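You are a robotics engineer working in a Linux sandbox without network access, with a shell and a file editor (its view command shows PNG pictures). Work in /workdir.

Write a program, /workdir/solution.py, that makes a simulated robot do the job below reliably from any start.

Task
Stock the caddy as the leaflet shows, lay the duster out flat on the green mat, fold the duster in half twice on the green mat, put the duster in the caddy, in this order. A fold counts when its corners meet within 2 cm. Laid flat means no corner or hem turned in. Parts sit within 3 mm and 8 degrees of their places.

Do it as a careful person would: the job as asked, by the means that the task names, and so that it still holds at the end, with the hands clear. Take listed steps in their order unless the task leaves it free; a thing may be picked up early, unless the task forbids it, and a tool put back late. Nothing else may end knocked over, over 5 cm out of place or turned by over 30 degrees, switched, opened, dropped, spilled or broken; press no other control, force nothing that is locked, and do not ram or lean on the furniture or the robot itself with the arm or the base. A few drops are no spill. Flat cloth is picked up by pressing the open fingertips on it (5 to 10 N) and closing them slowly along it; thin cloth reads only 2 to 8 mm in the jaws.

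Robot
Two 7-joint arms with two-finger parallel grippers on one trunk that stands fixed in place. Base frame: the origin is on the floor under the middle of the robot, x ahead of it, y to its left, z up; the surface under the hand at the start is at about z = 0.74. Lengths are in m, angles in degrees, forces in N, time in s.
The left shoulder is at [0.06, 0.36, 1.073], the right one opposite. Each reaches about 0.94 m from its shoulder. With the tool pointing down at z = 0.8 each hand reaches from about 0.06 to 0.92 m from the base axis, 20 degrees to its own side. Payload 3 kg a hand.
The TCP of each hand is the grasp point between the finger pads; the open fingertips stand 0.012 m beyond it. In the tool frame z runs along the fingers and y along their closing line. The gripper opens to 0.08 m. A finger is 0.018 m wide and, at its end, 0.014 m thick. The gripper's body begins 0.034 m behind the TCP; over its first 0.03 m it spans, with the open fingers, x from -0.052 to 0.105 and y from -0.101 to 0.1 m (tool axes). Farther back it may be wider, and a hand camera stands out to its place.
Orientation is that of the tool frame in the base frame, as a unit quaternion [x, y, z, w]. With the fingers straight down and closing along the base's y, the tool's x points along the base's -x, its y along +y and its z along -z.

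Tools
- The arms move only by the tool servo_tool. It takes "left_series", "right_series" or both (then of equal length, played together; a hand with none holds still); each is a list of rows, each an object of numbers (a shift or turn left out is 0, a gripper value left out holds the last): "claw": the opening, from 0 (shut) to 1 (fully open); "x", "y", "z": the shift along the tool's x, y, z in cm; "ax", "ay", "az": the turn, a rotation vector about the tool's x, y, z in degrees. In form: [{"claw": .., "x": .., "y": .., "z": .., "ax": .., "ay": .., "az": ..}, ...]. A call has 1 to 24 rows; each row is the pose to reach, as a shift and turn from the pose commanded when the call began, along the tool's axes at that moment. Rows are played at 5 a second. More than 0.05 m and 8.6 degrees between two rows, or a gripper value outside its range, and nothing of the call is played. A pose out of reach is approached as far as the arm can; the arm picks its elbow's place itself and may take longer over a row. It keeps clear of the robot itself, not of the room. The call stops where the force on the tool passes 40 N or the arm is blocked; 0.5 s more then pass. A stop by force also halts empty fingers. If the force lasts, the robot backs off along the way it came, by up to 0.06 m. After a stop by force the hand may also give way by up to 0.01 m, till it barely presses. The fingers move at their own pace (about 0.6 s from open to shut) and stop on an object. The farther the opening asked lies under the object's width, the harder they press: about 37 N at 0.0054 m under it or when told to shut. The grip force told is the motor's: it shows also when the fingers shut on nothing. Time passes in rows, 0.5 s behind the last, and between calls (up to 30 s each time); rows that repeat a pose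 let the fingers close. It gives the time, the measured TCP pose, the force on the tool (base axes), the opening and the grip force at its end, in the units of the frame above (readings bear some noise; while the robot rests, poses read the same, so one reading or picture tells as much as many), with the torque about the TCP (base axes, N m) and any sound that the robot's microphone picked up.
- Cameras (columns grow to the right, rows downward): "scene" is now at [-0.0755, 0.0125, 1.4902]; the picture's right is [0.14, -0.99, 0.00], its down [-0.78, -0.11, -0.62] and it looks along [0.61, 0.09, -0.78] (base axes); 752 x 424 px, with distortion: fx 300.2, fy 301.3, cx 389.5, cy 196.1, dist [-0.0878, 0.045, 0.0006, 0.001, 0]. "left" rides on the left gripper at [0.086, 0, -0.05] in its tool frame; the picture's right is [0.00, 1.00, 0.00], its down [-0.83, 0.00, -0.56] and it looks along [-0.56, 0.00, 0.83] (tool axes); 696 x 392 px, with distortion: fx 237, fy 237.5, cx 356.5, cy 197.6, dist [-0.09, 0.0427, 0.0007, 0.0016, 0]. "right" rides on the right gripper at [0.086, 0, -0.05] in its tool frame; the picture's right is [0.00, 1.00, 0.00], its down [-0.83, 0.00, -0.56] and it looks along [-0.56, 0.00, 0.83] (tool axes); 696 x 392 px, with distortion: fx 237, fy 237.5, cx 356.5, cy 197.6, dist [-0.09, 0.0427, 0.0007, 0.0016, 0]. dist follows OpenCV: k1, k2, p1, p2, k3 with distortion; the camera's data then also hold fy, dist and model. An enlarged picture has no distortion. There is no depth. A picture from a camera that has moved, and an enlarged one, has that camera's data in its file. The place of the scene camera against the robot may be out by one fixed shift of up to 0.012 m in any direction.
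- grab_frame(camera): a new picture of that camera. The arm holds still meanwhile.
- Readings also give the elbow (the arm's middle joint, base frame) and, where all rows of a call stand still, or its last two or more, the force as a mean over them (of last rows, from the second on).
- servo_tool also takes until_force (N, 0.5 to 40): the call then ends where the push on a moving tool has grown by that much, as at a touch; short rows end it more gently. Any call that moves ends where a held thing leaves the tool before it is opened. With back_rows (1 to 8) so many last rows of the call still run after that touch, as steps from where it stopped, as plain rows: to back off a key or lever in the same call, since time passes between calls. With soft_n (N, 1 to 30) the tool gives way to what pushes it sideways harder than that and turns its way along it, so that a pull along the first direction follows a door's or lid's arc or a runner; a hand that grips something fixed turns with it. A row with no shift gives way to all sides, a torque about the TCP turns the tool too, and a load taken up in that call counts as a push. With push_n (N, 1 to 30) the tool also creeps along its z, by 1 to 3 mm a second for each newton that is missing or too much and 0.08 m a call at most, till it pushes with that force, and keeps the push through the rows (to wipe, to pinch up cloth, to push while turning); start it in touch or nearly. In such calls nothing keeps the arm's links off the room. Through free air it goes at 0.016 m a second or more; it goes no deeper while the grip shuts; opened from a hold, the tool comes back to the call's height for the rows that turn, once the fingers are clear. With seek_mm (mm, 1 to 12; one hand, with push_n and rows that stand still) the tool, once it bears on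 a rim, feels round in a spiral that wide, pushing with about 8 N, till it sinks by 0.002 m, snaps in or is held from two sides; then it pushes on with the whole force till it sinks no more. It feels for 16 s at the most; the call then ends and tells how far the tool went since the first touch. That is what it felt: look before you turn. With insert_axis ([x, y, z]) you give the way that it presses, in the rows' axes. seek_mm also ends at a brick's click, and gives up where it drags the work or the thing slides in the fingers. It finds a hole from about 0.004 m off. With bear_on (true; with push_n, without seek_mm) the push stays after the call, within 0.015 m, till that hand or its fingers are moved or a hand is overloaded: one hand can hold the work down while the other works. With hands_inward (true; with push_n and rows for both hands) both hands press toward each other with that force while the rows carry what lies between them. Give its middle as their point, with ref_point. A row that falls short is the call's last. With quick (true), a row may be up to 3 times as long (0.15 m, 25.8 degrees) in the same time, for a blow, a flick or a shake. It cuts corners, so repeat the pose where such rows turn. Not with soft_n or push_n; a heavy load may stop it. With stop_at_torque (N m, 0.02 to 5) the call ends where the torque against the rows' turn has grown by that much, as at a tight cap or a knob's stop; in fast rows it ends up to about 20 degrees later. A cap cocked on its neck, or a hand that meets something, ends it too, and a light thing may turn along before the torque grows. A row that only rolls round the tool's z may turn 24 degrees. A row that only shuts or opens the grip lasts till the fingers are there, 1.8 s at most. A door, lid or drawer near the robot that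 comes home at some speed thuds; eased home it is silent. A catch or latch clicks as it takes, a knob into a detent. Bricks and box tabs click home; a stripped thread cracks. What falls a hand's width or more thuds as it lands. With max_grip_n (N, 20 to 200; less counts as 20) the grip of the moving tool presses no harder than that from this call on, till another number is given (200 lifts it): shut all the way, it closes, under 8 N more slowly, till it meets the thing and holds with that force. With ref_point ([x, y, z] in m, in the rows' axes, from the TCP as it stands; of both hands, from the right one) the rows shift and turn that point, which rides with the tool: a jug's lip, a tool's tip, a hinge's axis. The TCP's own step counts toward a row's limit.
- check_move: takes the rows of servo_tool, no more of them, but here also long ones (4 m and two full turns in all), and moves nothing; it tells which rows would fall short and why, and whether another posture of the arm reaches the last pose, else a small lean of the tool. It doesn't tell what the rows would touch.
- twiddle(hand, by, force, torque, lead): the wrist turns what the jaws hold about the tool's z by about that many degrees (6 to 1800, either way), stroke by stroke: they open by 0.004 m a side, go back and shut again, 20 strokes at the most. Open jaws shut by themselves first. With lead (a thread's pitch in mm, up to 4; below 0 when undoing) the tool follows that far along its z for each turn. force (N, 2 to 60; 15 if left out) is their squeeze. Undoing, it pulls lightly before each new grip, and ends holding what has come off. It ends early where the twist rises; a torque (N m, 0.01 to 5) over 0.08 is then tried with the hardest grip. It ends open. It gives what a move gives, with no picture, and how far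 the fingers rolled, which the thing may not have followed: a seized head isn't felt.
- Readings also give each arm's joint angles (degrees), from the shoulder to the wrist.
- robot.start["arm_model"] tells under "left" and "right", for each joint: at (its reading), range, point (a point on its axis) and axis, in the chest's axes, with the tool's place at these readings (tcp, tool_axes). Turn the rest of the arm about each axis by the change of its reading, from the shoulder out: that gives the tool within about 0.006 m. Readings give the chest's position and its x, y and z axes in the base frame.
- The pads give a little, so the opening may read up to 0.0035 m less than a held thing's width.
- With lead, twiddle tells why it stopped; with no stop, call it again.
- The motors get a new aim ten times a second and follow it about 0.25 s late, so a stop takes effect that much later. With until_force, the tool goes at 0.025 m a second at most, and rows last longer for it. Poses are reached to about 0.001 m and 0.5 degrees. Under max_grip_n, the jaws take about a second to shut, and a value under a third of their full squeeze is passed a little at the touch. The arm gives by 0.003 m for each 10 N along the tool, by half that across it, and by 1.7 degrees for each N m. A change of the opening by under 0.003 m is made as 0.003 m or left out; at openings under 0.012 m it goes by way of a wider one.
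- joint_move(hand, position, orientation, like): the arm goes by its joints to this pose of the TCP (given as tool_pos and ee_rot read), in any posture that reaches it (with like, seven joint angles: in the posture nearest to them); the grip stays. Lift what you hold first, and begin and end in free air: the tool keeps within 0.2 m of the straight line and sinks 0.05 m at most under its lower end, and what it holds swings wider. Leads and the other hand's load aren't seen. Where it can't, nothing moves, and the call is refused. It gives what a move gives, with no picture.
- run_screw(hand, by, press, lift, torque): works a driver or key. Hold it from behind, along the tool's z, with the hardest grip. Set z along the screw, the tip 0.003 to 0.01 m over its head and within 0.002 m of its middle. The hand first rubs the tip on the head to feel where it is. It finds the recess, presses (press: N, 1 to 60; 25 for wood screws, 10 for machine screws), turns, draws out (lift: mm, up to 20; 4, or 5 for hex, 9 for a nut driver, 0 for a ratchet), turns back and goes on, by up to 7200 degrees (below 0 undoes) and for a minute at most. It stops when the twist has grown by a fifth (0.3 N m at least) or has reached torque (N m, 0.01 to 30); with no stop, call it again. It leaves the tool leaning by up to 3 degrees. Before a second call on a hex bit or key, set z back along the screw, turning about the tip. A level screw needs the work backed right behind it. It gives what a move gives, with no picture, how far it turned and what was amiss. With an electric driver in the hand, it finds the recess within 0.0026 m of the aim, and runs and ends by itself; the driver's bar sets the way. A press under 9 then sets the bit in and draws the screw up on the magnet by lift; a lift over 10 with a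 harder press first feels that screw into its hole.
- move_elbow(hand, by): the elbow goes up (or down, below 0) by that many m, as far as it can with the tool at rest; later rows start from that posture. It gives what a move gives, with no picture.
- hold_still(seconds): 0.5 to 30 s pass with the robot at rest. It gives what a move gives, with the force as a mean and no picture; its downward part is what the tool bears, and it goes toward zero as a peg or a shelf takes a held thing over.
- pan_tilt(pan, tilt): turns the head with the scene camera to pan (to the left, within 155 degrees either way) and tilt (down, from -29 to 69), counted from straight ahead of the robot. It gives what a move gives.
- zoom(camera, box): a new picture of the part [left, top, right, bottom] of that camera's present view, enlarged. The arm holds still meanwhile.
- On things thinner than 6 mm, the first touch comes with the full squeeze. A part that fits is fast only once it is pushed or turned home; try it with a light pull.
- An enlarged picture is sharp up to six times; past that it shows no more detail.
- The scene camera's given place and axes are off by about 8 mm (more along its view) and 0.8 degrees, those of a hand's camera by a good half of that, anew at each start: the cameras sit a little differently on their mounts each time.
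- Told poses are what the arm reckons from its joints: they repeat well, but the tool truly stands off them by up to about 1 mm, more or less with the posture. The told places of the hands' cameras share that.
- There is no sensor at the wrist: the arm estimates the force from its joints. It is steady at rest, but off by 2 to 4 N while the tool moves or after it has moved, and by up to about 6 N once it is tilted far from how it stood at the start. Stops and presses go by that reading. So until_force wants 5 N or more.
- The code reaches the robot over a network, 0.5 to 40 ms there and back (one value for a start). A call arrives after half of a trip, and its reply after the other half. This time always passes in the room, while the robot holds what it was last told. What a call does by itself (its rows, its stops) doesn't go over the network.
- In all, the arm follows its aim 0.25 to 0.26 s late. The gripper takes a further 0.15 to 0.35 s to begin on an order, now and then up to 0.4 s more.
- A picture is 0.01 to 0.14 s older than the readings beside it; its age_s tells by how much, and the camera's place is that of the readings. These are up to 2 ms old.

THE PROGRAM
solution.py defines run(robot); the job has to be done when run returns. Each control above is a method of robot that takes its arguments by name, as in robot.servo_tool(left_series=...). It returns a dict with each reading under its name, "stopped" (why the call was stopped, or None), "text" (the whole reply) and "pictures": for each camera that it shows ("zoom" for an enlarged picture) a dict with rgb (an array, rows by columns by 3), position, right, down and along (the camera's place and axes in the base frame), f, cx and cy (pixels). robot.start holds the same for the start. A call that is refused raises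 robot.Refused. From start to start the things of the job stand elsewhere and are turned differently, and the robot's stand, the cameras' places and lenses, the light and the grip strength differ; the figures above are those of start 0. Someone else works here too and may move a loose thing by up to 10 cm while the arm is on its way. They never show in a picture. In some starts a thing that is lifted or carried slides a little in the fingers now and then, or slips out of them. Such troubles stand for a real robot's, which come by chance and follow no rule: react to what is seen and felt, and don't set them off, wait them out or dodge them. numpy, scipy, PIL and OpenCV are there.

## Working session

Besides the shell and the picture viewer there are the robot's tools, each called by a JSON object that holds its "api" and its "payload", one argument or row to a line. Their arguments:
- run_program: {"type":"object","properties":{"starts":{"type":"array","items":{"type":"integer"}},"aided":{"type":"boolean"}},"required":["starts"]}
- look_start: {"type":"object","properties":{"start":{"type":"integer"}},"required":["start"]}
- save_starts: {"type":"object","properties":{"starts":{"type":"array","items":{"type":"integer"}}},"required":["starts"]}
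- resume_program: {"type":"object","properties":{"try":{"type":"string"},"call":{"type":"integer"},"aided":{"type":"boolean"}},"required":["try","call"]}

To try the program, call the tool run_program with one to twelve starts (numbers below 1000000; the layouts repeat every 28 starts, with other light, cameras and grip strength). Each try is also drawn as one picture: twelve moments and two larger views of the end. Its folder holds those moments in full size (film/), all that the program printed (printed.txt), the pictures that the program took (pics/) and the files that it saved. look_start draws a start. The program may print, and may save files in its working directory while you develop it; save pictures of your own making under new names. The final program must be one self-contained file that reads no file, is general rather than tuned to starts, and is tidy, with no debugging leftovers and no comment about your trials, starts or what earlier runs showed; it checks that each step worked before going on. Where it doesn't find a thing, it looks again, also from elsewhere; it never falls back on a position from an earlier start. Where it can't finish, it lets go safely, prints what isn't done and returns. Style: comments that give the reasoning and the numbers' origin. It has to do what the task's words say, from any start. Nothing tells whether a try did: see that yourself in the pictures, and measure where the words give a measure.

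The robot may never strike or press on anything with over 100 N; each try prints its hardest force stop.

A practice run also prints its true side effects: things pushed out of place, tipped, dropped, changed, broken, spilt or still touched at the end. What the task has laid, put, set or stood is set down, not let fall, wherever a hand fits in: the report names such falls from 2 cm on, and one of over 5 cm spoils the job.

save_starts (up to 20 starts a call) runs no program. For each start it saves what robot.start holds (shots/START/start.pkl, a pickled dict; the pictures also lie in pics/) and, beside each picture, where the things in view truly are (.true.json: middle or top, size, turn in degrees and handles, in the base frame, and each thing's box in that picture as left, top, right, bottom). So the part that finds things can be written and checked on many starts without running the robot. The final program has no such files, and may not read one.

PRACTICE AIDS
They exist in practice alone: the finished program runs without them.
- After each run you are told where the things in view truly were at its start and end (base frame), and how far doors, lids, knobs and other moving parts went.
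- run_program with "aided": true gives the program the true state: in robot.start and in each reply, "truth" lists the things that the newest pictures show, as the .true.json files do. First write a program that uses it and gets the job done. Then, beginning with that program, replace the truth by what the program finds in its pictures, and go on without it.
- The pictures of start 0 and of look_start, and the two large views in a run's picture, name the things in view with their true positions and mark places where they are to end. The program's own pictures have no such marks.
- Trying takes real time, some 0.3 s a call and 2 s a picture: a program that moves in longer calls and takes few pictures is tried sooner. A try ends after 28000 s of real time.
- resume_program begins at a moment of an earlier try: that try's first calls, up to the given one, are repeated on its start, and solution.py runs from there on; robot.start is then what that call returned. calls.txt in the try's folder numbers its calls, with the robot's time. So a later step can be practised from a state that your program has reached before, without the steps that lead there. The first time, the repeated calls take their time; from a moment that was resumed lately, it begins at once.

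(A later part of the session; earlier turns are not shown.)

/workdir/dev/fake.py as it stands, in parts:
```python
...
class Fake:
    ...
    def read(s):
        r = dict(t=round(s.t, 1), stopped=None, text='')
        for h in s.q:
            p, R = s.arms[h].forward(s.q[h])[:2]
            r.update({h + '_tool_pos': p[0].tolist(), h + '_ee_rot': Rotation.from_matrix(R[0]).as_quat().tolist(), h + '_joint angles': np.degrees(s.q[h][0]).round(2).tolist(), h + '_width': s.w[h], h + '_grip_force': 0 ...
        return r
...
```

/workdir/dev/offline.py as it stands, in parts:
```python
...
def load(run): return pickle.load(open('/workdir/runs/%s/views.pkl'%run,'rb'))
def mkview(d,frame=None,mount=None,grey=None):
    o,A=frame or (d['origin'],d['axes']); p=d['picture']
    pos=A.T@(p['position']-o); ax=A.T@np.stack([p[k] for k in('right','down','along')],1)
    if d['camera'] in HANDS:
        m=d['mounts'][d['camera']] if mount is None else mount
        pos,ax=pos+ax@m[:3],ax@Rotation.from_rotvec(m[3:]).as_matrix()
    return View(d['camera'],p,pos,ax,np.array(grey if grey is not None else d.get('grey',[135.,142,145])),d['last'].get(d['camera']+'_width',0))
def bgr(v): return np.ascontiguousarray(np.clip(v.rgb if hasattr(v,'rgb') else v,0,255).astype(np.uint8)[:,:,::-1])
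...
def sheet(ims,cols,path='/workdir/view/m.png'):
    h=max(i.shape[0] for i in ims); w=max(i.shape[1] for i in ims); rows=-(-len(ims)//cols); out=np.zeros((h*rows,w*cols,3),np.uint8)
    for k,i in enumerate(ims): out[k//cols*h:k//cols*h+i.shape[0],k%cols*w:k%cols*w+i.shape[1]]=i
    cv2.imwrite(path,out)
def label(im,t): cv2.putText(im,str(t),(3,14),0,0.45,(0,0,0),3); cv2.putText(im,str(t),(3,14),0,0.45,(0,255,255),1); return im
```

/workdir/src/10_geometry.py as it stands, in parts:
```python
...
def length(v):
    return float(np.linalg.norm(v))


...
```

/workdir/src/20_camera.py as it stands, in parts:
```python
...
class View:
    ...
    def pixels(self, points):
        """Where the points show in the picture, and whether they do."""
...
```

```bash
cd /workdir; for n in 31 36 38 40 49; do echo == $n; grep "RESULT\|FOLD" runs/081_start$n/log.txt | cut -c1-200 | head -9; done; cat dev/ov.py; cat dev/t52.py
```

```text
== 31
FOLD1 247 [ 0.962 -0.273]
FOLD2 260 [0.2744 0.9616]
RESULT fold2 gap 36 (29) (0,0,z6) (0,-1,z8) (-7,-7,z9) (-1,21,z31) area 0.269 [133, 132, 128, 127] [1, 12, 1, 2]
RESULT   skim gap 10 (10) (0,0,z6) (0,-1,z8) (-7,-7,z9) (-6,-7,z11) area 0.270 [133, 130, 128, 128] [2, 9, 1, 2]
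RESULT   press[0.012, 0] gap 10 (10) (0,0,z6) (-1,-1,z8) (-7,-7,z8) (-6,-7,z11) area 0.270 [133, 131, 128, 128] [2, 9, 1, 2]
RESULT TRIAL 1 0.034 4 turn 15
RESULT stow gap 12 (12) (0,0,z4) (-6,5,z7) (-10,5,z8) (-9,5,z10) area 0.232 [135, 113, 125, 107] [3, 6, 1, 3]
RESULT TRIAL 1 -0.03 0 turn -1
RESULT stow gap 72 (72) (0,0,z11) (-61,-20,z8) (-69,4,z3) (-71,5,z6) area 0.206 [152, 97, 118, 96] [8, 6, 2, 4]
== 36
FOLD1 228 [ 0.9782 -0.2079]
FOLD2 241 [0.2146 0.9767]
RESULT fold2 gap 32 (25) (0,0,z2) (-1,-6,z3) (-7,10,z3) (-4,18,z24) area 0.268 [134, 128, 127, 130] [7, 1, 2, 1]
RESULT   skim gap 22 (18) (0,0,z2) (-1,-7,z3) (-7,9,z3) (-5,8,z18) area 0.268 [133, 128, 127, 129] [7, 1, 1, 0]
RESULT   press[0.012, 0] gap 22 (18) (0,0,z2) (-1,-7,z3) (-8,9,z3) (-7,9,z16) area 0.269 [134, 128, 127, 130] [7, 1, 2, 1]
RESULT TRIAL 2 0.034 4 turn 12
RESULT stow gap 27 (25) (0,0,z2) (9,-3,z3) (4,14,z7) (9,21,z15) area 0.260 [134, 123, 125, 131] [6, 7, 7, 2]
RESULT TRIAL 1 0.034 4 turn 0
RESULT stow gap 20 (15) (0,0,z3) (-2,1,z3) (-3,14,z6) (0,15,z17) area 0.243 [129, 122, 125, 113] [1, 4, 2, 1]
== 38
FOLD1 186 [ 0.9874 -0.1583]
FOLD2 199 [0.1493 0.9888]
RESULT fold2 gap 23 (9) (0,0,z3) (-4,1,z8) (-5,3,z16) (-2,8,z25) area 0.270 [134, 130, 130, 128] [5, 7, 1, 2]
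RESULT   skim gap 17 (6) (0,0,z3) (-4,1,z8) (-5,3,z16) (-4,3,z20) area 0.269 [134, 128, 130, 128] [5, 7, 1, 3]
RESULT   press[0.012, 0] gap 14 (6) (0,0,z4) (-4,1,z7) (-6,2,z13) (-4,3,z17) area 0.271 [134, 129, 130, 128] [3, 6, 1, 2]
RESULT TRIAL 1 0.034 1.5 turn 8
RESULT stow gap 20 (10) (0,0,z3) (-1,-6,z4) (-8,-6,z13) (-7,-6,z21) area 0.265 [139, 126, 129, 122] [2, 12, 2, 2]
RESULT TRIAL 2 0.034 1.5 turn -2
RESULT stow gap 25 (13) (0,0,z4) (3,-8,z7) (11,-7,z19) (7,-8,z27) area 0.266 [131, 127, 127, 132] [4, 3, 2, 2]
== 40
FOLD1 227 [ 0.9842 -0.1769]
FOLD2 240 [0.1823 0.9832]
RESULT fold2 gap 21 (11) (0,0,z4) (-1,1,z4) (-3,5,z12) (-3,10,z22) area 0.268 [135, 130, 127, 126] [6, 3, 1, 1]
RESULT   skim gap 17 (9) (0,0,z4) (-1,1,z4) (-4,5,z12) (-5,8,z18) area 0.268 [136, 130, 126, 126] [5, 4, 1, 0]
RESULT   press[0.012, 0] gap 14 (8) (0,0,z3) (-1,1,z4) (-5,5,z10) (-5,7,z15) area 0.269 [136, 130, 127, 126] [4, 4, 1, 0]
RESULT TRIAL 1 0.034 1.5 turn 10
RESULT stow gap 15 (11) (0,0,z4) (2,-9,z3) (1,-10,z8) (-2,-11,z14) area 0.262 [136, 124, 125, 126] [2, 5, 2, 1]
RESULT TRIAL 2 0.034 1.5 turn 0
RESULT stow gap 17 (13) (0,0,z5) (6,-12,z4) (3,-11,z10) (-4,-4,z16) area 0.268 [140, 123, 124, 136] [6, 9, 9, 4]
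== 49
FOLD1 211 [ 0.9799 -0.1996]
FOLD2 224 [0.2004 0.9797]
RESULT fold2 gap 24 (18) (0,0,z3) (0,0,z4) (0,-6,z4) (-1,11,z21) area 0.273 [131, 131, 130, 132] [2, 6, 1, 2]
RESULT   skim gap 16 (8) (0,0,z3) (0,0,z4) (0,-5,z4) (-2,3,z18) area 0.273 [131, 130, 130, 132] [2, 6, 1, 2]
RESULT   press[0.012, 0] gap 14 (9) (0,0,z3) (0,0,z3) (-4,-7,z3) (0,1,z14) area 0.272 [132, 132, 130, 129] [1, 10, 1, 2]
RESULT TRIAL 1 -0.03 0 turn 11
RESULT TRIAL 1 0.034 1.5 turn 11
RESULT stow gap 16 (10) (0,0,z3) (1,-4,z3) (1,-8,z3) (7,0,z16) area 0.260 [129, 127, 129, 125] [2, 1, 1, 1]
RESULT TRIAL 2 0.034 1.5 turn 0
exec(open('/workdir/dev/offline.py').read())
ims=[]
for name in sys.argv[1:]:
    L=open('/workdir/runs/%s/log.txt'%name).read(); k=L[:L.index('RESULT stow')].count('LOOK area')-1
    D=[d for d in load(name) if 'held' in d]
    for d in (D[k-1],D[k]):
        v=mkview(d); t=[t for t in d['truth'] if t['name']=='duster'][0]; K=(np.array(t['own_corners'])-d['origin'])@d['axes']
        W=400;h=0.09; sh=shape_in(v,Caddy([0.01,0.306],0),K.mean(0)[:2],0.2,0.001); cen=sh.middle
        g=level_grid(cen,h,K[:,2].min()+0.003,2*h/W)[:W,:W]
        rgb=v.colours(g)[0][::-1,::-1]; gr=rgb.sum(-1); m=np.median(gr[150:250,150:250]); im=bgr(np.repeat(((gr/m-1)*400+150)[...,None],3,2)).copy()
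        px=lambda p:(lambda q:(int((h-q[1])/(2*h)*W),int((h-q[0])/(2*h)*W)))((p[:2]-cen))
        for kk in K: cv2.circle(im,px(kk),2,(0,0,255),-1)
        ims.append(label(im,name))
sheet(ims,4)
src=open('/workdir/dev/t20.py').read().split("for n in map")[0]; exec(src)
os.chdir('/tmp')
for n in map(int,sys.argv[1:]):
    F,rig,s=setup2(n); d=Duster(rig,s); rig.n=0; d.has_cloth=lambda h: True; s.follow_caddy=lambda: None
    S.DEV.update(trials=[(1,0.034,1.5),(2,0.034,1.5),(1,-0.03,0),(0,0.034,4)],final=(2,0.034,4) if n%2 else (1,0.034,4))
    K=np.array([[-1,-1],[1,-1],[1,1],[-1,1]])
    if hasattr(S,'LAST'): S.LAST.update(im=np.zeros((300,300,3),np.uint8),K=np.random.rand(4,3))
    S.thing=lambda *a: dict(own_corners=np.random.rand(4,3),lies_open=1,top_z=1)
    def look(e):
        c=d.creases
        d.shape=poly(K*.1275) if not c else poly(K*[.064,.1275]@np.array([c[0],leftward(c[0])])) if len(c)==1 else poly(K*.064@np.array(c)+([-.03,.31] if e[1]>.2 else 0))
        if not c: d.shape.shortfalls[1]=0.008
        return d.shape
    d.look=look; d.run(); print(n,'done',F.t,F.short[:3])
    # fallen parts
    s.seated=PARTS[:3]; [s.forget(p) for p in PARTS]; s.set_caddy(s.caddy); s.holds=lambda p:True
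    for part,foot,dirn in ((PARTS[4],[0.0,0.3,0.018],20),(PARTS[4],[0.069,0.3,0.018],90),(PARTS[3],[0.06,0.25,0.0165],180),(PARTS[5],[-0.02,0.25,0.0135],0),(PARTS[5],[0.1,0.43,0.0075],170)):
        pl=Placed(part,foot,lying(dirn)); s.note(pl); rig.opening=lambda h:0.01; r=s.stand_up(pl); q=s.places.get(part.name); print(r,q and (q.foot.round(3),q.upright()),F.t,F.short[:3]); s.forget(part)
```

```bash
cd /workdir; for n in 30 41 53; do echo == $n; grep -v "in hand score\|measure\|check_seat" runs/081_start$n/log.txt | cut -c1-170 | awk '/DROPPED/{f=1} f' | grep -v "best_place.*up True" | head -75; done
```

```text
== 30
DROPPED guitar polish bottle [ 99. 411. 140.]
  86.0 insert guitar polish bottle -> False 
  99.1 best_place guitar polish bottle -> [132. 429.  15.] score 0.58 up False err [ 0.7 -0.5  0.5] tilt 90 
  99.1 survey  -> None 
 117.3 best_place guitar polish bottle -> [133. 428.  16.] score 0.48 up False err [ 1.8 -0.4  1.2] tilt 90 
 117.3 approach guitar polish bottle -> [133. 428.  16.] score 0.48 up False err [ 1.8 -0.4  1.2] tilt 90 
 128.6 grasp guitar polish bottle -> True 
 128.6 pick_up guitar polish bottle -> True 
   call 65 servo_tool | stopped in row 8 (left hand): the force on the tool changed by as much as was asked; the commanded pose now lies on the row's line, as far along a
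 147.8 stand_up guitar polish bottle -> True 
 151.5 approach guitar polish bottle -> [90. 83.  2.] score 0.76 up True err [0.9 0.9 0.4] tilt 0 
 159.8 grasp guitar polish bottle -> True 
   call 82 servo_tool | stopped in row 13 (left hand): the force on the tool changed by as much as was asked; the commanded pose now lies on the row's line, as far along 
 174.1 insert guitar polish bottle -> True 
 177.3 approach fret oil bottle -> [136. 467.   0.] score 0.82 up True err [ 1.6 -0.9  0.3] tilt 0 
 185.6 grasp fret oil bottle -> True 
        route top 0.120
DROPPED fret oil bottle [ 92. 434. 121.]
 200.8 insert fret oil bottle -> False 
 212.1 best_place fret oil bottle -> [104. 424.  13.] score 0.64 up False err [0.8 0.4 1.3] tilt 90 
 212.1 survey  -> None 
 226.8 best_place fret oil bottle -> [103. 424.  12.] score 0.80 up False err [1.  0.1 0.7] tilt 90 
 226.8 approach fret oil bottle -> [103. 424.  12.] score 0.80 up False err [1.  0.1 0.7] tilt 90 
 237.1 grasp fret oil bottle -> True 
 237.1 pick_up fret oil bottle -> True 
   call 124 servo_tool | stopped in row 7 (left hand): the force on the tool changed by as much as was asked; the commanded pose now lies on the row's line, as far along 
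 256.7 stand_up fret oil bottle -> True 
 262.0 approach fret oil bottle -> [95. 86.  2.] score 0.74 up True err [2.  1.9 0.1] tilt 0 
 270.0 grasp fret oil bottle -> True 
   call 141 servo_tool | stopped in row 13 (left hand): the force on the tool changed by as much as was asked; the commanded pose now lies on the row's line, as far along
 283.4 insert fret oil bottle -> True 
 286.6 approach string wax stick -> [180. 303.  -0.] score 0.95 up True err [ 1.5  1.2 -0.1] tilt 0 
 294.1 grasp string wax stick -> True 
   call 160 servo_tool | stopped in row 13 (left hand): the force on the tool changed by as much as was asked; the commanded pose now lies on the row's line, as far along
 307.1 insert string wax stick -> True 
 311.0 approach soundhole humidifier -> [221. 418.   0.] score 0.94 up True err [1.5 1.8 0.2] tilt 0 
 318.6 grasp soundhole humidifier -> True 
   call 179 servo_tool | stopped in row 13 (left hand): the force on the tool changed by as much as was asked; the commanded pose now lies on the row's line, as far along
 332.4 insert soundhole humidifier -> True 
 335.1 approach brass slide -> [-95. 458.   0.] score 0.79 up True err [0.4 0.7 0.1] tilt 0 
 342.1 grasp brass slide -> True 
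        route top 0.120
DROPPED brass slide [ -3. 326. 120.]
 357.9 insert brass slide -> False 
 376.1 best_place brass slide -> [ -0. 339.  20.] score 0.82 up False err [1.1 0.  1.9] tilt 90 
 376.1 survey  -> None 
 384.1 best_place brass slide -> [  0. 339.  19.] score 0.91 up False err [ 1.5 -0.1  1. ] tilt 90 
 384.1 approach brass slide -> [  0. 339.  19.] score 0.91 up False err [ 1.5 -0.1  1. ] tilt 90 
 394.3 grasp brass slide -> True 
 394.3 pick_up brass slide -> True 
   call 221 servo_tool | stopped in row 7 (left hand): the force on the tool changed by as much as was asked; the commanded pose now lies on the row's line, as far along 
 406.4 stand_up brass slide -> True 
 408.6 best_place brass slide -> [65. 67. 14.] score 1.01 up False err [1.5 0.9 1.2] tilt 90 
 410.9 best_place brass slide -> [65. 67. 15.] score 0.96 up False err [1.1 1.2 0.6] tilt 90 
 410.9 approach brass slide -> [65. 67. 15.] score 0.96 up False err [1.1 1.2 0.6] tilt 90 
 422.9 grasp brass slide -> True 
 422.9 pick_up brass slide -> True 
   call 238 servo_tool | stopped in row 4 (left hand): the force on the tool changed by as much as was asked; the commanded pose now lies on the row's line, as far along 
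 438.0 stand_up brass slide -> True 
 445.2 approach brass slide -> [93. 85.  2.] score 0.49 up True err [0.1 1.  0.1] tilt 180 
 452.3 grasp brass slide -> True 
   call 256 servo_tool | stopped in row 4 (left hand): the force on the tool changed by as much as was asked; the commanded pose now lies on the row's line, as far along 
   call 257 servo_tool | the left tool went since the first touch: [-0.0001, -0.0012, -0.0238] stopped in row 2 (left hand): it sank and bears again, or is held from two 
 468.4 insert brass slide -> True 
 472.1 approach graphite tube -> [-144.  424.    0.] score 0.55 up True err [1.1 1.9 0.1] tilt 0 
 480.0 grasp graphite tube -> True 
   call 276 servo_tool | stopped in row 13 (left hand): the force on the tool changed by as much as was asked; the commanded pose now lies on the row's line, as far along
 494.2 insert graphite tube -> True 
STOCKED t 494
second [0.4374 0.1181 0.74  ] 0.10745930408121725 [ 0.0023  0.0014 -0.0044 -0.0043 -0.0059  0.0012]
real 788
== 41
DROPPED fret oil bottle [ 61. 388. 120.]
 116.4 insert fret oil bottle -> False 
 129.8 best_place fret oil bottle -> [ 72. 323.  22.] score 0.58 up False err [-0.1  2.4  1.8] tilt 90 
 129.8 survey  -> None 
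 145.6 best_place fret oil bottle -> [ 73. 321.  18.] score 0.57 up False err [0.4 1.  1.9] tilt 90 
 145.6 approach fret oil bottle -> [ 73. 321.  18.] score 0.57 up False err [0.4 1.  1.9] tilt 90 
   call 79 servo_tool | stopped in row 6 (left hand): the force on the tool changed by as much as was asked; the commanded pose now lies on the row's line, as far along a
 160.0 grasp fret oil bottle -> False 
 160.0 pick_up fret oil bottle -> False 
 160.0 stand_up fret oil bottle -> False 
 174.1 best_place fret oil bottle -> [ 73. 322.  22.] score 0.56 up False err [-1.   2.6  3.1] tilt 90 
 174.1 survey  -> None 
 188.8 best_place fret oil bottle -> [ 74. 321.  18.] score 0.59 up False err [-0.2  1.2  2. ] tilt 90 
 188.8 approach fret oil bottle -> [ 74. 321.  18.] score 0.59 up False err [-0.2  1.2  2. ] tilt 90 
   call 101 servo_tool | stopped in row 6 (left hand): the force on the tool changed by as much as was asked; the commanded pose now lies on the row's line, as far along 
 202.9 grasp fret oil bottle -> False 
 202.9 pick_up fret oil bottle -> False 
 202.9 stand_up fret oil bottle -> False 
 216.2 best_place fret oil bottle -> [ 53. 272.  22.] score 0.56 up False err [ 7.1 20.5  3.6] tilt 90 
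 216.2 survey  -> None 
 230.8 best_place fret oil bottle -> [ 75. 321.  19.] score 0.45 up False err [0.7 1.3 1.8] tilt 90 
 234.4 best_place fret oil bottle -> [ 75. 321.  18.] score 0.58 up False err [1.  1.7 1.7] tilt 90 
 234.4 approach fret oil bottle -> [ 75. 321.  18.] score 0.58 up False err [1.  1.7 1.7] tilt 90 
   call 125 servo_tool | stopped in row 6 (left hand): the force on the tool changed by as much as was asked; the commanded pose now lies on the row's line, as far along 
 246.7 grasp fret oil bottle -> False 
 246.7 pick_up fret oil bottle -> False 
 246.7 stand_up fret oil bottle -> False 
 260.2 best_place fret oil bottle -> [ 74. 322.  22.] score 0.53 up False err [-1.2  2.1  3.3] tilt 90 
 260.2 survey  -> None 
 274.8 best_place fret oil bottle -> [ 74. 320.  18.] score 0.64 up False err [-0.5  1.   1.8] tilt 90 
 274.8 approach fret oil bottle -> [ 74. 320.  18.] score 0.64 up False err [-0.5  1.   1.8] tilt 90 
   call 147 servo_tool | stopped in row 6 (left hand): the force on the tool changed by as much as was asked; the commanded pose now lies on the row's line, as far along 
 289.1 grasp fret oil bottle -> False 
 289.1 pick_up fret oil bottle -> False 
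 289.1 stand_up fret oil bottle -> False 
 302.4 best_place fret oil bottle -> [ 74. 322.  22.] score 0.53 up False err [-0.8  2.1  2.8] tilt 90 
 302.4 survey  -> None 
 315.7 best_place fret oil bottle -> [ 74. 320.  18.] score 0.59 up False err [-0.5  0.8  1.8] tilt 90 
 315.7 approach fret oil bottle -> [ 74. 320.  18.] score 0.59 up False err [-0.5  0.8  1.8] tilt 90 
   call 169 servo_tool | stopped in row 7 (left hand): the force on the tool changed by as much as was asked; the commanded pose now lies on the row's line, as far along 
 330.2 grasp fret oil bottle -> False 
 330.2 pick_up fret oil bottle -> False 
 330.2 stand_up fret oil bottle -> False 
 343.5 best_place fret oil bottle -> [ 75. 321.  22.] score 0.58 up False err [0.2 1.9 2.6] tilt 90 
 343.5 survey  -> None 
 357.5 best_place fret oil bottle -> [ 75. 320.  18.] score 0.60 up False err [0.7 0.6 2.1] tilt 90 
 357.5 approach fret oil bottle -> [ 75. 320.  18.] score 0.60 up False err [0.7 0.6 2.1] tilt 90 
   call 191 servo_tool | stopped in row 7 (left hand): the force on the tool changed by as much as was asked; the commanded pose now lies on the row's line, as far along 
 372.0 grasp fret oil bottle -> False 
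 372.0 pick_up fret oil bottle -> False 
 372.0 stand_up fret oil bottle -> False 
 385.3 best_place fret oil bottle -> [ 76. 321.  22.] score 0.59 up False err [-0.1  2.6  2.2] tilt 90 
 385.3 survey  -> None 
 398.5 best_place fret oil bottle -> [ 76. 320.  18.] score 0.57 up False err [0.2 1.3 1.8] tilt 90 
 398.5 approach fret oil bottle -> [ 76. 320.  18.] score 0.57 up False err [0.2 1.3 1.8] tilt 90 
   call 213 servo_tool | stopped in row 6 (left hand): the force on the tool changed by as much as was asked; the commanded pose now lies on the row's line, as far along 
 412.9 grasp fret oil bottle -> False 
 412.9 pick_up fret oil bottle -> False 
 412.9 stand_up fret oil bottle -> False 
 426.9 best_place fret oil bottle -> [ 76. 321.  22.] score 0.55 up False err [-0.2  2.1  2.6] tilt 90 
 426.9 survey  -> None 
 440.6 best_place fret oil bottle -> [ 77. 319.  18.] score 0.61 up False err [0.5 0.9 1.9] tilt 90 
 440.6 approach fret oil bottle -> [ 77. 319.  18.] score 0.61 up False err [0.5 0.9 1.9] tilt 90 
 455.2 grasp fret oil bottle -> True 
 455.2 pick_up fret oil bottle -> True 
   call 240 servo_tool | stopped in row 7 (left hand): the force on the tool changed by as much as was asked; the commanded pose now lies on the row's line, as far along 
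 466.5 stand_up fret oil bottle -> True 
 468.1 best_place fret oil bottle -> [122. 117.  15.] score 0.77 up False err [-0.2  1.9  2.2] tilt 90 
 468.1 approach fret oil bottle -> [122. 117.  15.] score 0.77 up False err [-0.2  1.9  2.2] tilt 90 
 478.2 grasp fret oil bottle -> True 
 478.2 pick_up fret oil bottle -> True 
   call 254 servo_tool | stopped in row 7 (left hand): the force on the tool changed by as much as was asked; the commanded pose now lies on the row's line, as far along 
 495.6 stand_up fret oil bottle -> True 
 498.8 approach fret oil bottle -> [-92. -21.   2.] score 0.74 up True err [0.6 1.2 0.2] tilt 0 
 507.0 grasp fret oil bottle -> True 
== 53
DROPPED soundhole humidifier [ 84. 440. 140.]
 198.2 insert soundhole humidifier -> False 
 209.7 best_place soundhole humidifier -> [ 93. 482.  15.] score 0.72 up False err [-1.2 -0.4  4. ] tilt 90 
 209.7 survey  -> None 
 220.6 best_place soundhole humidifier -> [ 94. 482.  12.] score 0.82 up False err [-0.1 -0.2  2.2] tilt 90 
 220.6 approach soundhole humidifier -> [ 94. 482.  12.] score 0.82 up False err [-0.1 -0.2  2.2] tilt 90 
 232.8 grasp soundhole humidifier -> True 
 232.8 pick_up soundhole humidifier -> True 
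   call 126 servo_tool | stopped in row 5 (left hand): the force on the tool changed by as much as was asked; the commanded pose now lies on the row's line, as far along 
 246.8 stand_up soundhole humidifier -> True 
 248.8 best_place soundhole humidifier -> [143.  59.  18.] score 0.78 up False err [-0.8  3.1  4. ] tilt 90 
 248.8 approach soundhole humidifier -> [143.  59.  18.] score 0.78 up False err [-0.8  3.1  4. ] tilt 90 
 263.0 grasp soundhole humidifier -> True 
 263.0 pick_up soundhole humidifier -> True 
   call 140 servo_tool | stopped in row 7 (left hand): the force on the tool changed by as much as was asked; the commanded pose now lies on the row's line, as far along 
 273.5 stand_up soundhole humidifier -> True 
 276.3 best_place soundhole humidifier -> [127. -55.  17.] score 0.75 up False err [-0.  -0.1  3.7] tilt 90 
 276.3 approach soundhole humidifier -> [127. -55.  17.] score 0.75 up False err [-0.  -0.1  3.7] tilt 90 
 287.1 grasp soundhole humidifier -> True 
 287.1 pick_up soundhole humidifier -> True 
 295.9 stand_up soundhole humidifier -> False 
 310.6 best_place soundhole humidifier -> None 
 310.6 survey  -> None 
 329.4 best_place soundhole humidifier -> None 
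 339.6 best_place soundhole humidifier -> None 
 350.0 best_place soundhole humidifier -> [-79. -41.  18.] score 0.73 up False err [0.2 1.1 6.9] tilt 90 
 350.0 search soundhole humidifier -> None 
 355.5 best_place soundhole humidifier -> [-79. -41.  14.] score 0.62 up False err [0.  0.7 3.6] tilt 90 
 355.5 approach soundhole humidifier -> [-79. -41.  14.] score 0.62 up False err [0.  0.7 3.6] tilt 90 
 366.6 grasp soundhole humidifier -> True 
 366.6 pick_up soundhole humidifier -> True 
   call 204 servo_tool | stopped in row 17 (left hand): the force on the tool passed its limit at 41 N (the readings are from after the stop); the commanded pose is now t
 376.8 stand_up soundhole humidifier -> False 
 391.7 best_place soundhole humidifier -> None 
 391.7 survey  -> None 
 408.9 best_place soundhole humidifier -> None 
 419.1 best_place soundhole humidifier -> None 
 429.3 search soundhole humidifier -> None 
 435.2 approach soundhole humidifier -> [-4. 86.  2.] score 0.70 up True err [1.2 2.8 0.5] tilt 0 
 442.8 grasp soundhole humidifier -> True 
   call 261 servo_tool | stopped in row 3 (left hand): the force on the tool changed by as much as was asked; the commanded pose now lies on the row's line, as far along 
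   call 262 servo_tool | the left tool went since the first touch: [-0.0003, -0.0018, -0.0237] stopped in row 2 (left hand): it sank and bears again, or is held from two 
 460.1 insert soundhole humidifier -> True 
 463.1 approach brass slide -> [-102.  461.   -0.] score 0.58 up True err [ 0.5  1.2 -0.1] tilt 0 
 470.4 grasp brass slide -> True 
        route top 0.120
DROPPED brass slide [ -6. 343. 120.]
 484.5 insert brass slide -> False 
 496.8 best_place brass slide -> [-38. 306.  22.] score 0.71 up False err [-0.8 -0.   4.3] tilt 90 
 496.8 survey  -> None 
 504.2 best_place brass slide -> [-37. 306.  19.] score 0.61 up False err [ 0.1 -0.1  1.5] tilt 90 
 504.2 approach brass slide -> [-37. 306.  19.] score 0.61 up False err [ 0.1 -0.1  1.5] tilt 90 
 514.0 grasp brass slide -> True 
 514.0 pick_up brass slide -> True 
   call 304 servo_tool | stopped in row 5 (left hand): the force on the tool changed by as much as was asked; the commanded pose now lies on the row's line, as far along 
 531.4 stand_up brass slide -> True 
 538.4 approach brass slide -> [93. 86.  2.] score 0.51 up True err [1.4 4.1 0.2] tilt 180 
 546.3 grasp brass slide -> True 
   call 322 servo_tool | stopped in row 3 (left hand): the force on the tool changed by as much as was asked; the commanded pose now lies on the row's line, as far along 
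   call 323 servo_tool | the left tool went since the first touch: [-0.0015, -0.0007, -0.0239] stopped in row 2 (left hand): it sank and bears again, or is held from two 
 561.8 insert brass slide -> True 
 564.6 approach graphite tube -> [-49. 467.   0.] score 0.59 up True err [-1.8  2.5  0.2] tilt 0 
 571.6 grasp graphite tube -> True 
        route top 0.120
DROPPED graphite tube [ 24. 296. 119.]
 585.5 insert graphite tube -> False 
 600.7 best_place graphite tube -> [ 31. 208.  14.] score 0.33 up False err [  2.3 -42.2   2.9] tilt 90 
 600.7 survey  -> None 
 609.4 best_place graphite tube -> None 
 609.4 best_place graphite tube -> [ 31. 207.  19.] score 0.37 up False err [  2.  -42.4   7.1] tilt 90 
 609.4 approach graphite tube -> [ 31. 207.  19.] score 0.37 up False err [  2.  -42.4   7.1] tilt 90 
 624.0 grasp graphite tube -> False 
 624.0 pick_up graphite tube -> False 
 624.0 stand_up graphite tube -> False 
 637.4 best_place graphite tube -> [ 77. 259.  18.] score 0.42 up False err [ 22.9 -20.4   2. ] tilt 90 
```

```bash
cd /workdir; cat dev/offline.py; sed -n 1,111p src/40_table.py | grep -n "keep_out" -A22 | head -60; cat src/20_camera.py | sed -n 1,94p; grep -v "in hand score\|measure\|check_seat" runs/081_start41/log.txt | cut -c1-150 | tail -22
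```

```text
import sys,pickle,os; sys.path[:0]=['/workdir','/workdir/dev']
os.chdir('/tmp'); import solution as S; os.chdir('/workdir')
import numpy as np, cv2
from solution import *
def truth_frame(n):
    import json,glob
    for f in glob.glob('/workdir/shots/%d/pics/*.true.json'%(n%28)):
        for t in json.load(open(f))['things']:
            if t['name']=='green mat': return np.array(t['top'])-[0,0,0.002], spin(t['yaw']-90)
def load(run): return pickle.load(open('/workdir/runs/%s/views.pkl'%run,'rb'))
def mkview(d,frame=None,mount=None,grey=None):
    o,A=frame or (d['origin'],d['axes']); p=d['picture']
    pos=A.T@(p['position']-o); ax=A.T@np.stack([p[k] for k in('right','down','along')],1)
    if d['camera'] in HANDS:
        m=d['mounts'][d['camera']] if mount is None else mount
        pos,ax=pos+ax@m[:3],ax@Rotation.from_rotvec(m[3:]).as_matrix()
    return View(d['camera'],p,pos,ax,np.array(grey if grey is not None else d.get('grey',[135.,142,145])),d['last'].get(d['camera']+'_width',0))
def bgr(v): return np.ascontiguousarray(np.clip(v.rgb if hasattr(v,'rgb') else v,0,255).astype(np.uint8)[:,:,::-1])
def dots(im,v,P,col=(0,0,255),r=1,k=1):
    for u in v.pixels(np.reshape(P,(-1,3)))[0]:
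        if abs(u).max()<5000: cv2.circle(im,(int((u[0]+.5)*k*16-8),int((u[1]+.5)*k*16-8)),r*16,col,-1,cv2.LINE_AA,4)
def sheet(ims,cols,path='/workdir/view/m.png'):
    h=max(i.shape[0] for i in ims); w=max(i.shape[1] for i in ims); rows=-(-len(ims)//cols); out=np.zeros((h*rows,w*cols,3),np.uint8)
    for k,i in enumerate(ims): out[k//cols*h:k//cols*h+i.shape[0],k%cols*w:k%cols*w+i.shape[1]]=i
    cv2.imwrite(path,out)
def label(im,t): cv2.putText(im,str(t),(3,14),0,0.45,(0,0,0),3); cv2.putText(im,str(t),(3,14),0,0.45,(0,255,255),1); return im
33:    keep_out(rig)
34-
35-
36:def keep_out(rig):
37-    """Behind the table stands the wall, and the benches to either side carry other people's work
38-    and leaflets; on the right it is an amplifier, low at its near corner. Until the caddy's half of
39-    the table has been looked at, it counts as full up to the height of the tallest part."""
40-    rig.solids.update({"wall": block([0.47, 0.6], [-1.5, 1.5], 1.5),
41-                       "chassis": block([0.106, 0.47], [-1.5, -0.225], 0.05),
42-                       "valves": block([0.09, 0.47], [-1.5, -0.29], 0.16),
43-                       "transformer": block([0.18, 0.47], [-1.5, -0.23], 0.13),
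44-                       "right leaflet": block([0.29, 0.47], [-1.5, -0.2], 0.275),
45-                       "left bench": block([-0.2, 0.47], [0.56, 1.5], 0.05),
46-                       "left leaflet": block([0.25, 0.47], [0.56, 1.5], 0.275),
47-                       "leaflet": block([0.185, 0.47], [0.05, 0.53], 0.275),
48-                       "unseen": block([-0.2, 0.47], [0.18, 0.56], 0.1)})
49-
50-
51-def mat_edges(view, reach):
52-    """Points of the mat's outline that show in the view, each with its side's outward normal."""
53-    normals = np.repeat([[1.0, 0, 0], [0, 1, 0], [-1, 0, 0], [0, -1, 0]], 20, 0)
54-    along = np.cross(UP, normals) * np.tile(np.linspace(-0.92, 0.92, 20), 4)[:, None]
55-    points = (normals + along) * at(MAT_HALF, 0) + MAT_TOP * UP
56-    offsets = edge_offsets(view, points, normals, reach, greenness, 20)
57-    found = np.isfinite(offsets)
58-    return (points + normals * offsets[:, None])[found], normals[found]

# ----------------------------------------------------------------------------------- cameras

class View:
    """A picture with its camera's place and axes (right, down, along) and the table's grey in it."""

    def __init__(self, camera, picture, position, axes, grey, opening):
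        self.camera, self.picture, self.position, self.axes, self.grey = camera, picture, position, axes, grey
        self.rgb = np.asarray(picture["rgb"], np.float32)
        self.focal = np.array([picture["f"], picture.get("fy", picture["f"])])
        self.middle = np.array([picture["cx"], picture["cy"]])
        self.dist = picture.get("dist", [0.0] * 5)
        self.shades = np.log(cv2.GaussianBlur(self.rgb, (0, 0), 0.6) / np.float32(grey) + 0.08)
        self.likenesses = {}
        self.opening = opening

    def pixels(self, points):
        """Where the points show in the picture, and whether they do."""
        local = (np.asarray(points) - self.position) @ self.axes
        depth = np.maximum(local[..., 2], 1e-3)
        x, y = local[..., 0] / depth, local[..., 1] / depth
        k1, k2, p1, p2 = self.dist[:4]
        r2 = x * x + y * y
        k = 1 + k1 * r2 + k2 * r2 * r2
        uv = np.stack([x * k + 2 * p1 * x * y + p2 * (r2 + 2 * x * x),
                       y * k + p1 * (r2 + 2 * y * y) + 2 * p2 * x * y], -1) * self.focal + self.middle
        seen = (local[..., 2] > 0.02) & (uv >= 0).all(-1) & (uv <= np.array(self.rgb.shape[1::-1]) - 1).all(-1)
        if self.camera in HANDS:
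            # The fingers, 0.105 from the camera, begin 17 degrees below its axis, and the body at 37.
            seen &= y < np.where(np.abs(x) < self.opening / 2 / 0.105, math.tan(math.radians(36)), math.tan(math.radians(15.5)))
        return uv, seen

    def colours(self, points, image=None):
        """The colours at these points (or the values of another image of the same size)."""
        image = self.rgb if image is None else image
        uv, seen = self.pixels(points)
        layers = image.reshape(image.shape[:2] + (-1,))
        values = np.stack([ndimage.map_coordinates(layers[..., i], [uv[..., 1], uv[..., 0]], order=1, mode="nearest")
                           for i in range(layers.shape[2])], -1)
        return (values if image.ndim == 3 else values[..., 0]), seen

    def likeness(self, colour):
        """From 0 to 1 for each pixel. Shade changes brightness far more than hue, so hue counts more."""
        if colour not in self.likenesses:
            off = self.shades - np.log(np.float32(colour) + 0.08)
            light = off.mean(-1)
            hue = np.linalg.norm(off - light[..., None], axis=-1)
            coloured = np.ptp(colour) > 0.2 * max(colour)
            self.likenesses[colour] = 1 / (1 + (light / (0.55 if coloured else 0.35)) ** 4 + (hue / (0.22 if coloured else 0.1)) ** 4)
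        return self.likenesses[colour]


def level_grid(centre, half, z, step):
    """Points on a level plane; rows run along x and columns along y."""
    half = np.broadcast_to(half, 2)
    x, y = (centre[i] + np.arange(-round(half[i] / step), round(half[i] / step) + 1) * step for i in (0, 1))
    return np.stack(np.broadcast_arrays(x[:, None], y[None, :], z), -1).astype(float)


def blobs(mask):
    """The connected parts of a mask, largest first."""
    labels, count = ndimage.label(mask)
    order = np.argsort(-np.bincount(labels.ravel(), minlength=count + 1)[1:])
    return (labels == i + 1 for i in order)


def edge_offsets(view, points, normals, reach, signal, contrast, run=0.003):
    """How far along its normal from each point `signal` of the colour falls; NaN where it doesn't.

    The profile is averaged over `run` either way along the edge, against the grain of the picture."""
    steps = np.linspace(-reach, reach, 41)
    along = np.cross(normals, UP)[:, None, None] * np.linspace(-run, run, 5)[None, None, :, None]
    rgb, seen = view.colours(points[:, None, None] + normals[:, None, None] * steps[None, :, None, None] + along)
    profiles = signal(rgb).mean(2)
    offsets = np.full(len(points), np.nan)
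    for i, profile in enumerate(profiles):
        inside, outside = np.median(profile[:7]), np.median(profile[-7:])
        level = profile - (inside + outside) / 2
        falls = np.flatnonzero((level[:-1] > 0) & (level[1:] <= 0))
        if seen[i].all() and inside - outside > contrast and len(falls) == 1:
            j = falls[0]
            offsets[i] = steps[j] + (steps[1] - steps[0]) * level[j] / (level[j] - level[j + 1])
    return offsets


def greenness(rgb):
    """High on the mat, and about nil on all that borders on it: grey table, wood, floor, duster."""
    return np.maximum(0, 2 * rgb[..., 1] - rgb[..., 0] - np.maximum(rgb[..., 0], rgb[..., 2]))


def soften(misses):
    """Residuals whose squares grow ever more slowly beyond 1, so that stray points count little."""
    return np.sign(misses) * np.sqrt(np.log1p(misses ** 2))

 838.4 best_place graphite tube -> None 
 838.4 survey  -> None 
 857.8 best_place graphite tube -> None 
 875.4 best_place graphite tube -> [309. 377.   9.] score 0.35 up False err [ 70.3 240.7   0.9] tilt 90 
 875.4 search graphite tube -> None 
 886.5 best_place graphite tube -> None 
 886.5 best_place graphite tube -> [303. 404.   7.] score 0.41 up False err [ 67.9 272.2  -0.8] tilt 90 
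 890.1 best_place graphite tube -> [305. 396.  10.] score 0.30 up False err [ 69.3 263.8   2.9] tilt 90 
 890.1 best_place graphite tube -> [304. 358.   7.] score 0.39 up False err [ 66.3 222.8  -0.9] tilt 90 
 893.7 best_place graphite tube -> None 
 893.7 best_place graphite tube -> [302. 384.   7.] score 0.35 up False err [ 66.8 252.4  -0.9] tilt 90 
 896.8 best_place graphite tube -> None 
 896.8 best_place graphite tube -> [307. 404.   8.] score 0.41 up False err [ 69.6 270.    0.2] tilt 90 
 896.8 approach graphite tube -> None 
 917.2 best_place graphite tube -> None 
 917.2 survey  -> None 
 936.6 best_place graphite tube -> None 
 951.9 best_place graphite tube -> [130. 335.  35.] score 0.35 up False err [-89.2 214.   28.4] tilt 90 
 951.9 search graphite tube -> None 
STOCKING FAILED time cap
second [0.4367 0.1194 0.74  ] 0.24084648762169347 [-0.0016  0.0044 -0.0091 -0.0003  0.009   0.0014]
real 1483
```

```bash
cd /workdir; cat > dev/tb.py <<'E'
exec(open('/workdir/dev/offline.py').read())
ims=[]
for name in ('081_start53','081_start41'):
    D=load(name); n=0
    for i,d in enumerate(D):
        t=[t for t in d['truth'] or [] if t['name']=='graphite tube']
        if not t or t[0]['tilt']!=90 or 'dist' in d['picture']: continue
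        v=mkview(d); c=(np.array(t[0]['centre'])-d['origin'])@d['axes']; uv,s=v.pixels(c)
        if not s: continue
        k=v.focal[0]/length(c-v.position)*0.07
        M=np.array([[150/k,0,150-uv[0]*150/k],[0,150/k,150-uv[1]*150/k]]); im=cv2.warpAffine(bgr(v),M,(300,300))
        ims.append(label(im,'%s %d %s'%(name[-2:],i,d['tag'][:8]))); n+=1; print(name,i,c.round(3),{k:x for k,x in t[0].items() if k in('yaw','axis','size')})
        if n==8: break
sheet(ims,4)
E
python3 dev/tb.py
```

```text
081_start53 164 [0.027 0.277 0.014] {'size': [0.015, 0.015, 0.054], 'yaw': -174.0}
081_start53 166 [0.027 0.277 0.014] {'size': [0.015, 0.015, 0.054], 'yaw': -174.0}
081_start53 168 [0.027 0.277 0.014] {'size': [0.015, 0.015, 0.054], 'yaw': -174.0}
081_start53 170 [0.027 0.277 0.014] {'size': [0.015, 0.015, 0.054], 'yaw': -174.0}
081_start53 172 [0.027 0.277 0.014] {'size': [0.015, 0.015, 0.054], 'yaw': -174.0}
081_start53 174 [0.027 0.277 0.014] {'size': [0.015, 0.015, 0.054], 'yaw': -174.0}
081_start53 176 [0.027 0.277 0.014] {'size': [0.015, 0.015, 0.054], 'yaw': -174.0}
081_start53 178 [0.027 0.277 0.014] {'size': [0.015, 0.015, 0.054], 'yaw': -174.0}
081_start41 200 [0.214 0.148 0.008] {'size': [0.015, 0.015, 0.054], 'yaw': 116.0}
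081_start41 202 [0.214 0.148 0.008] {'size': [0.015, 0.015, 0.054], 'yaw': 116.0}
081_start41 204 [0.214 0.148 0.008] {'size': [0.015, 0.015, 0.054], 'yaw': 116.0}
081_start41 206 [0.214 0.148 0.008] {'size': [0.015, 0.015, 0.054], 'yaw': 116.0}
081_start41 208 [0.214 0.148 0.008] {'size': [0.015, 0.015, 0.054], 'yaw': 116.0}
081_start41 212 [0.214 0.148 0.008] {'size': [0.015, 0.015, 0.054], 'yaw': 116.0}
081_start41 214 [0.214 0.148 0.008] {'size': [0.015, 0.015, 0.054], 'yaw': 116.0}
081_start41 216 [0.214 0.148 0.008] {'size': [0.015, 0.015, 0.054], 'yaw': 116.0}
```

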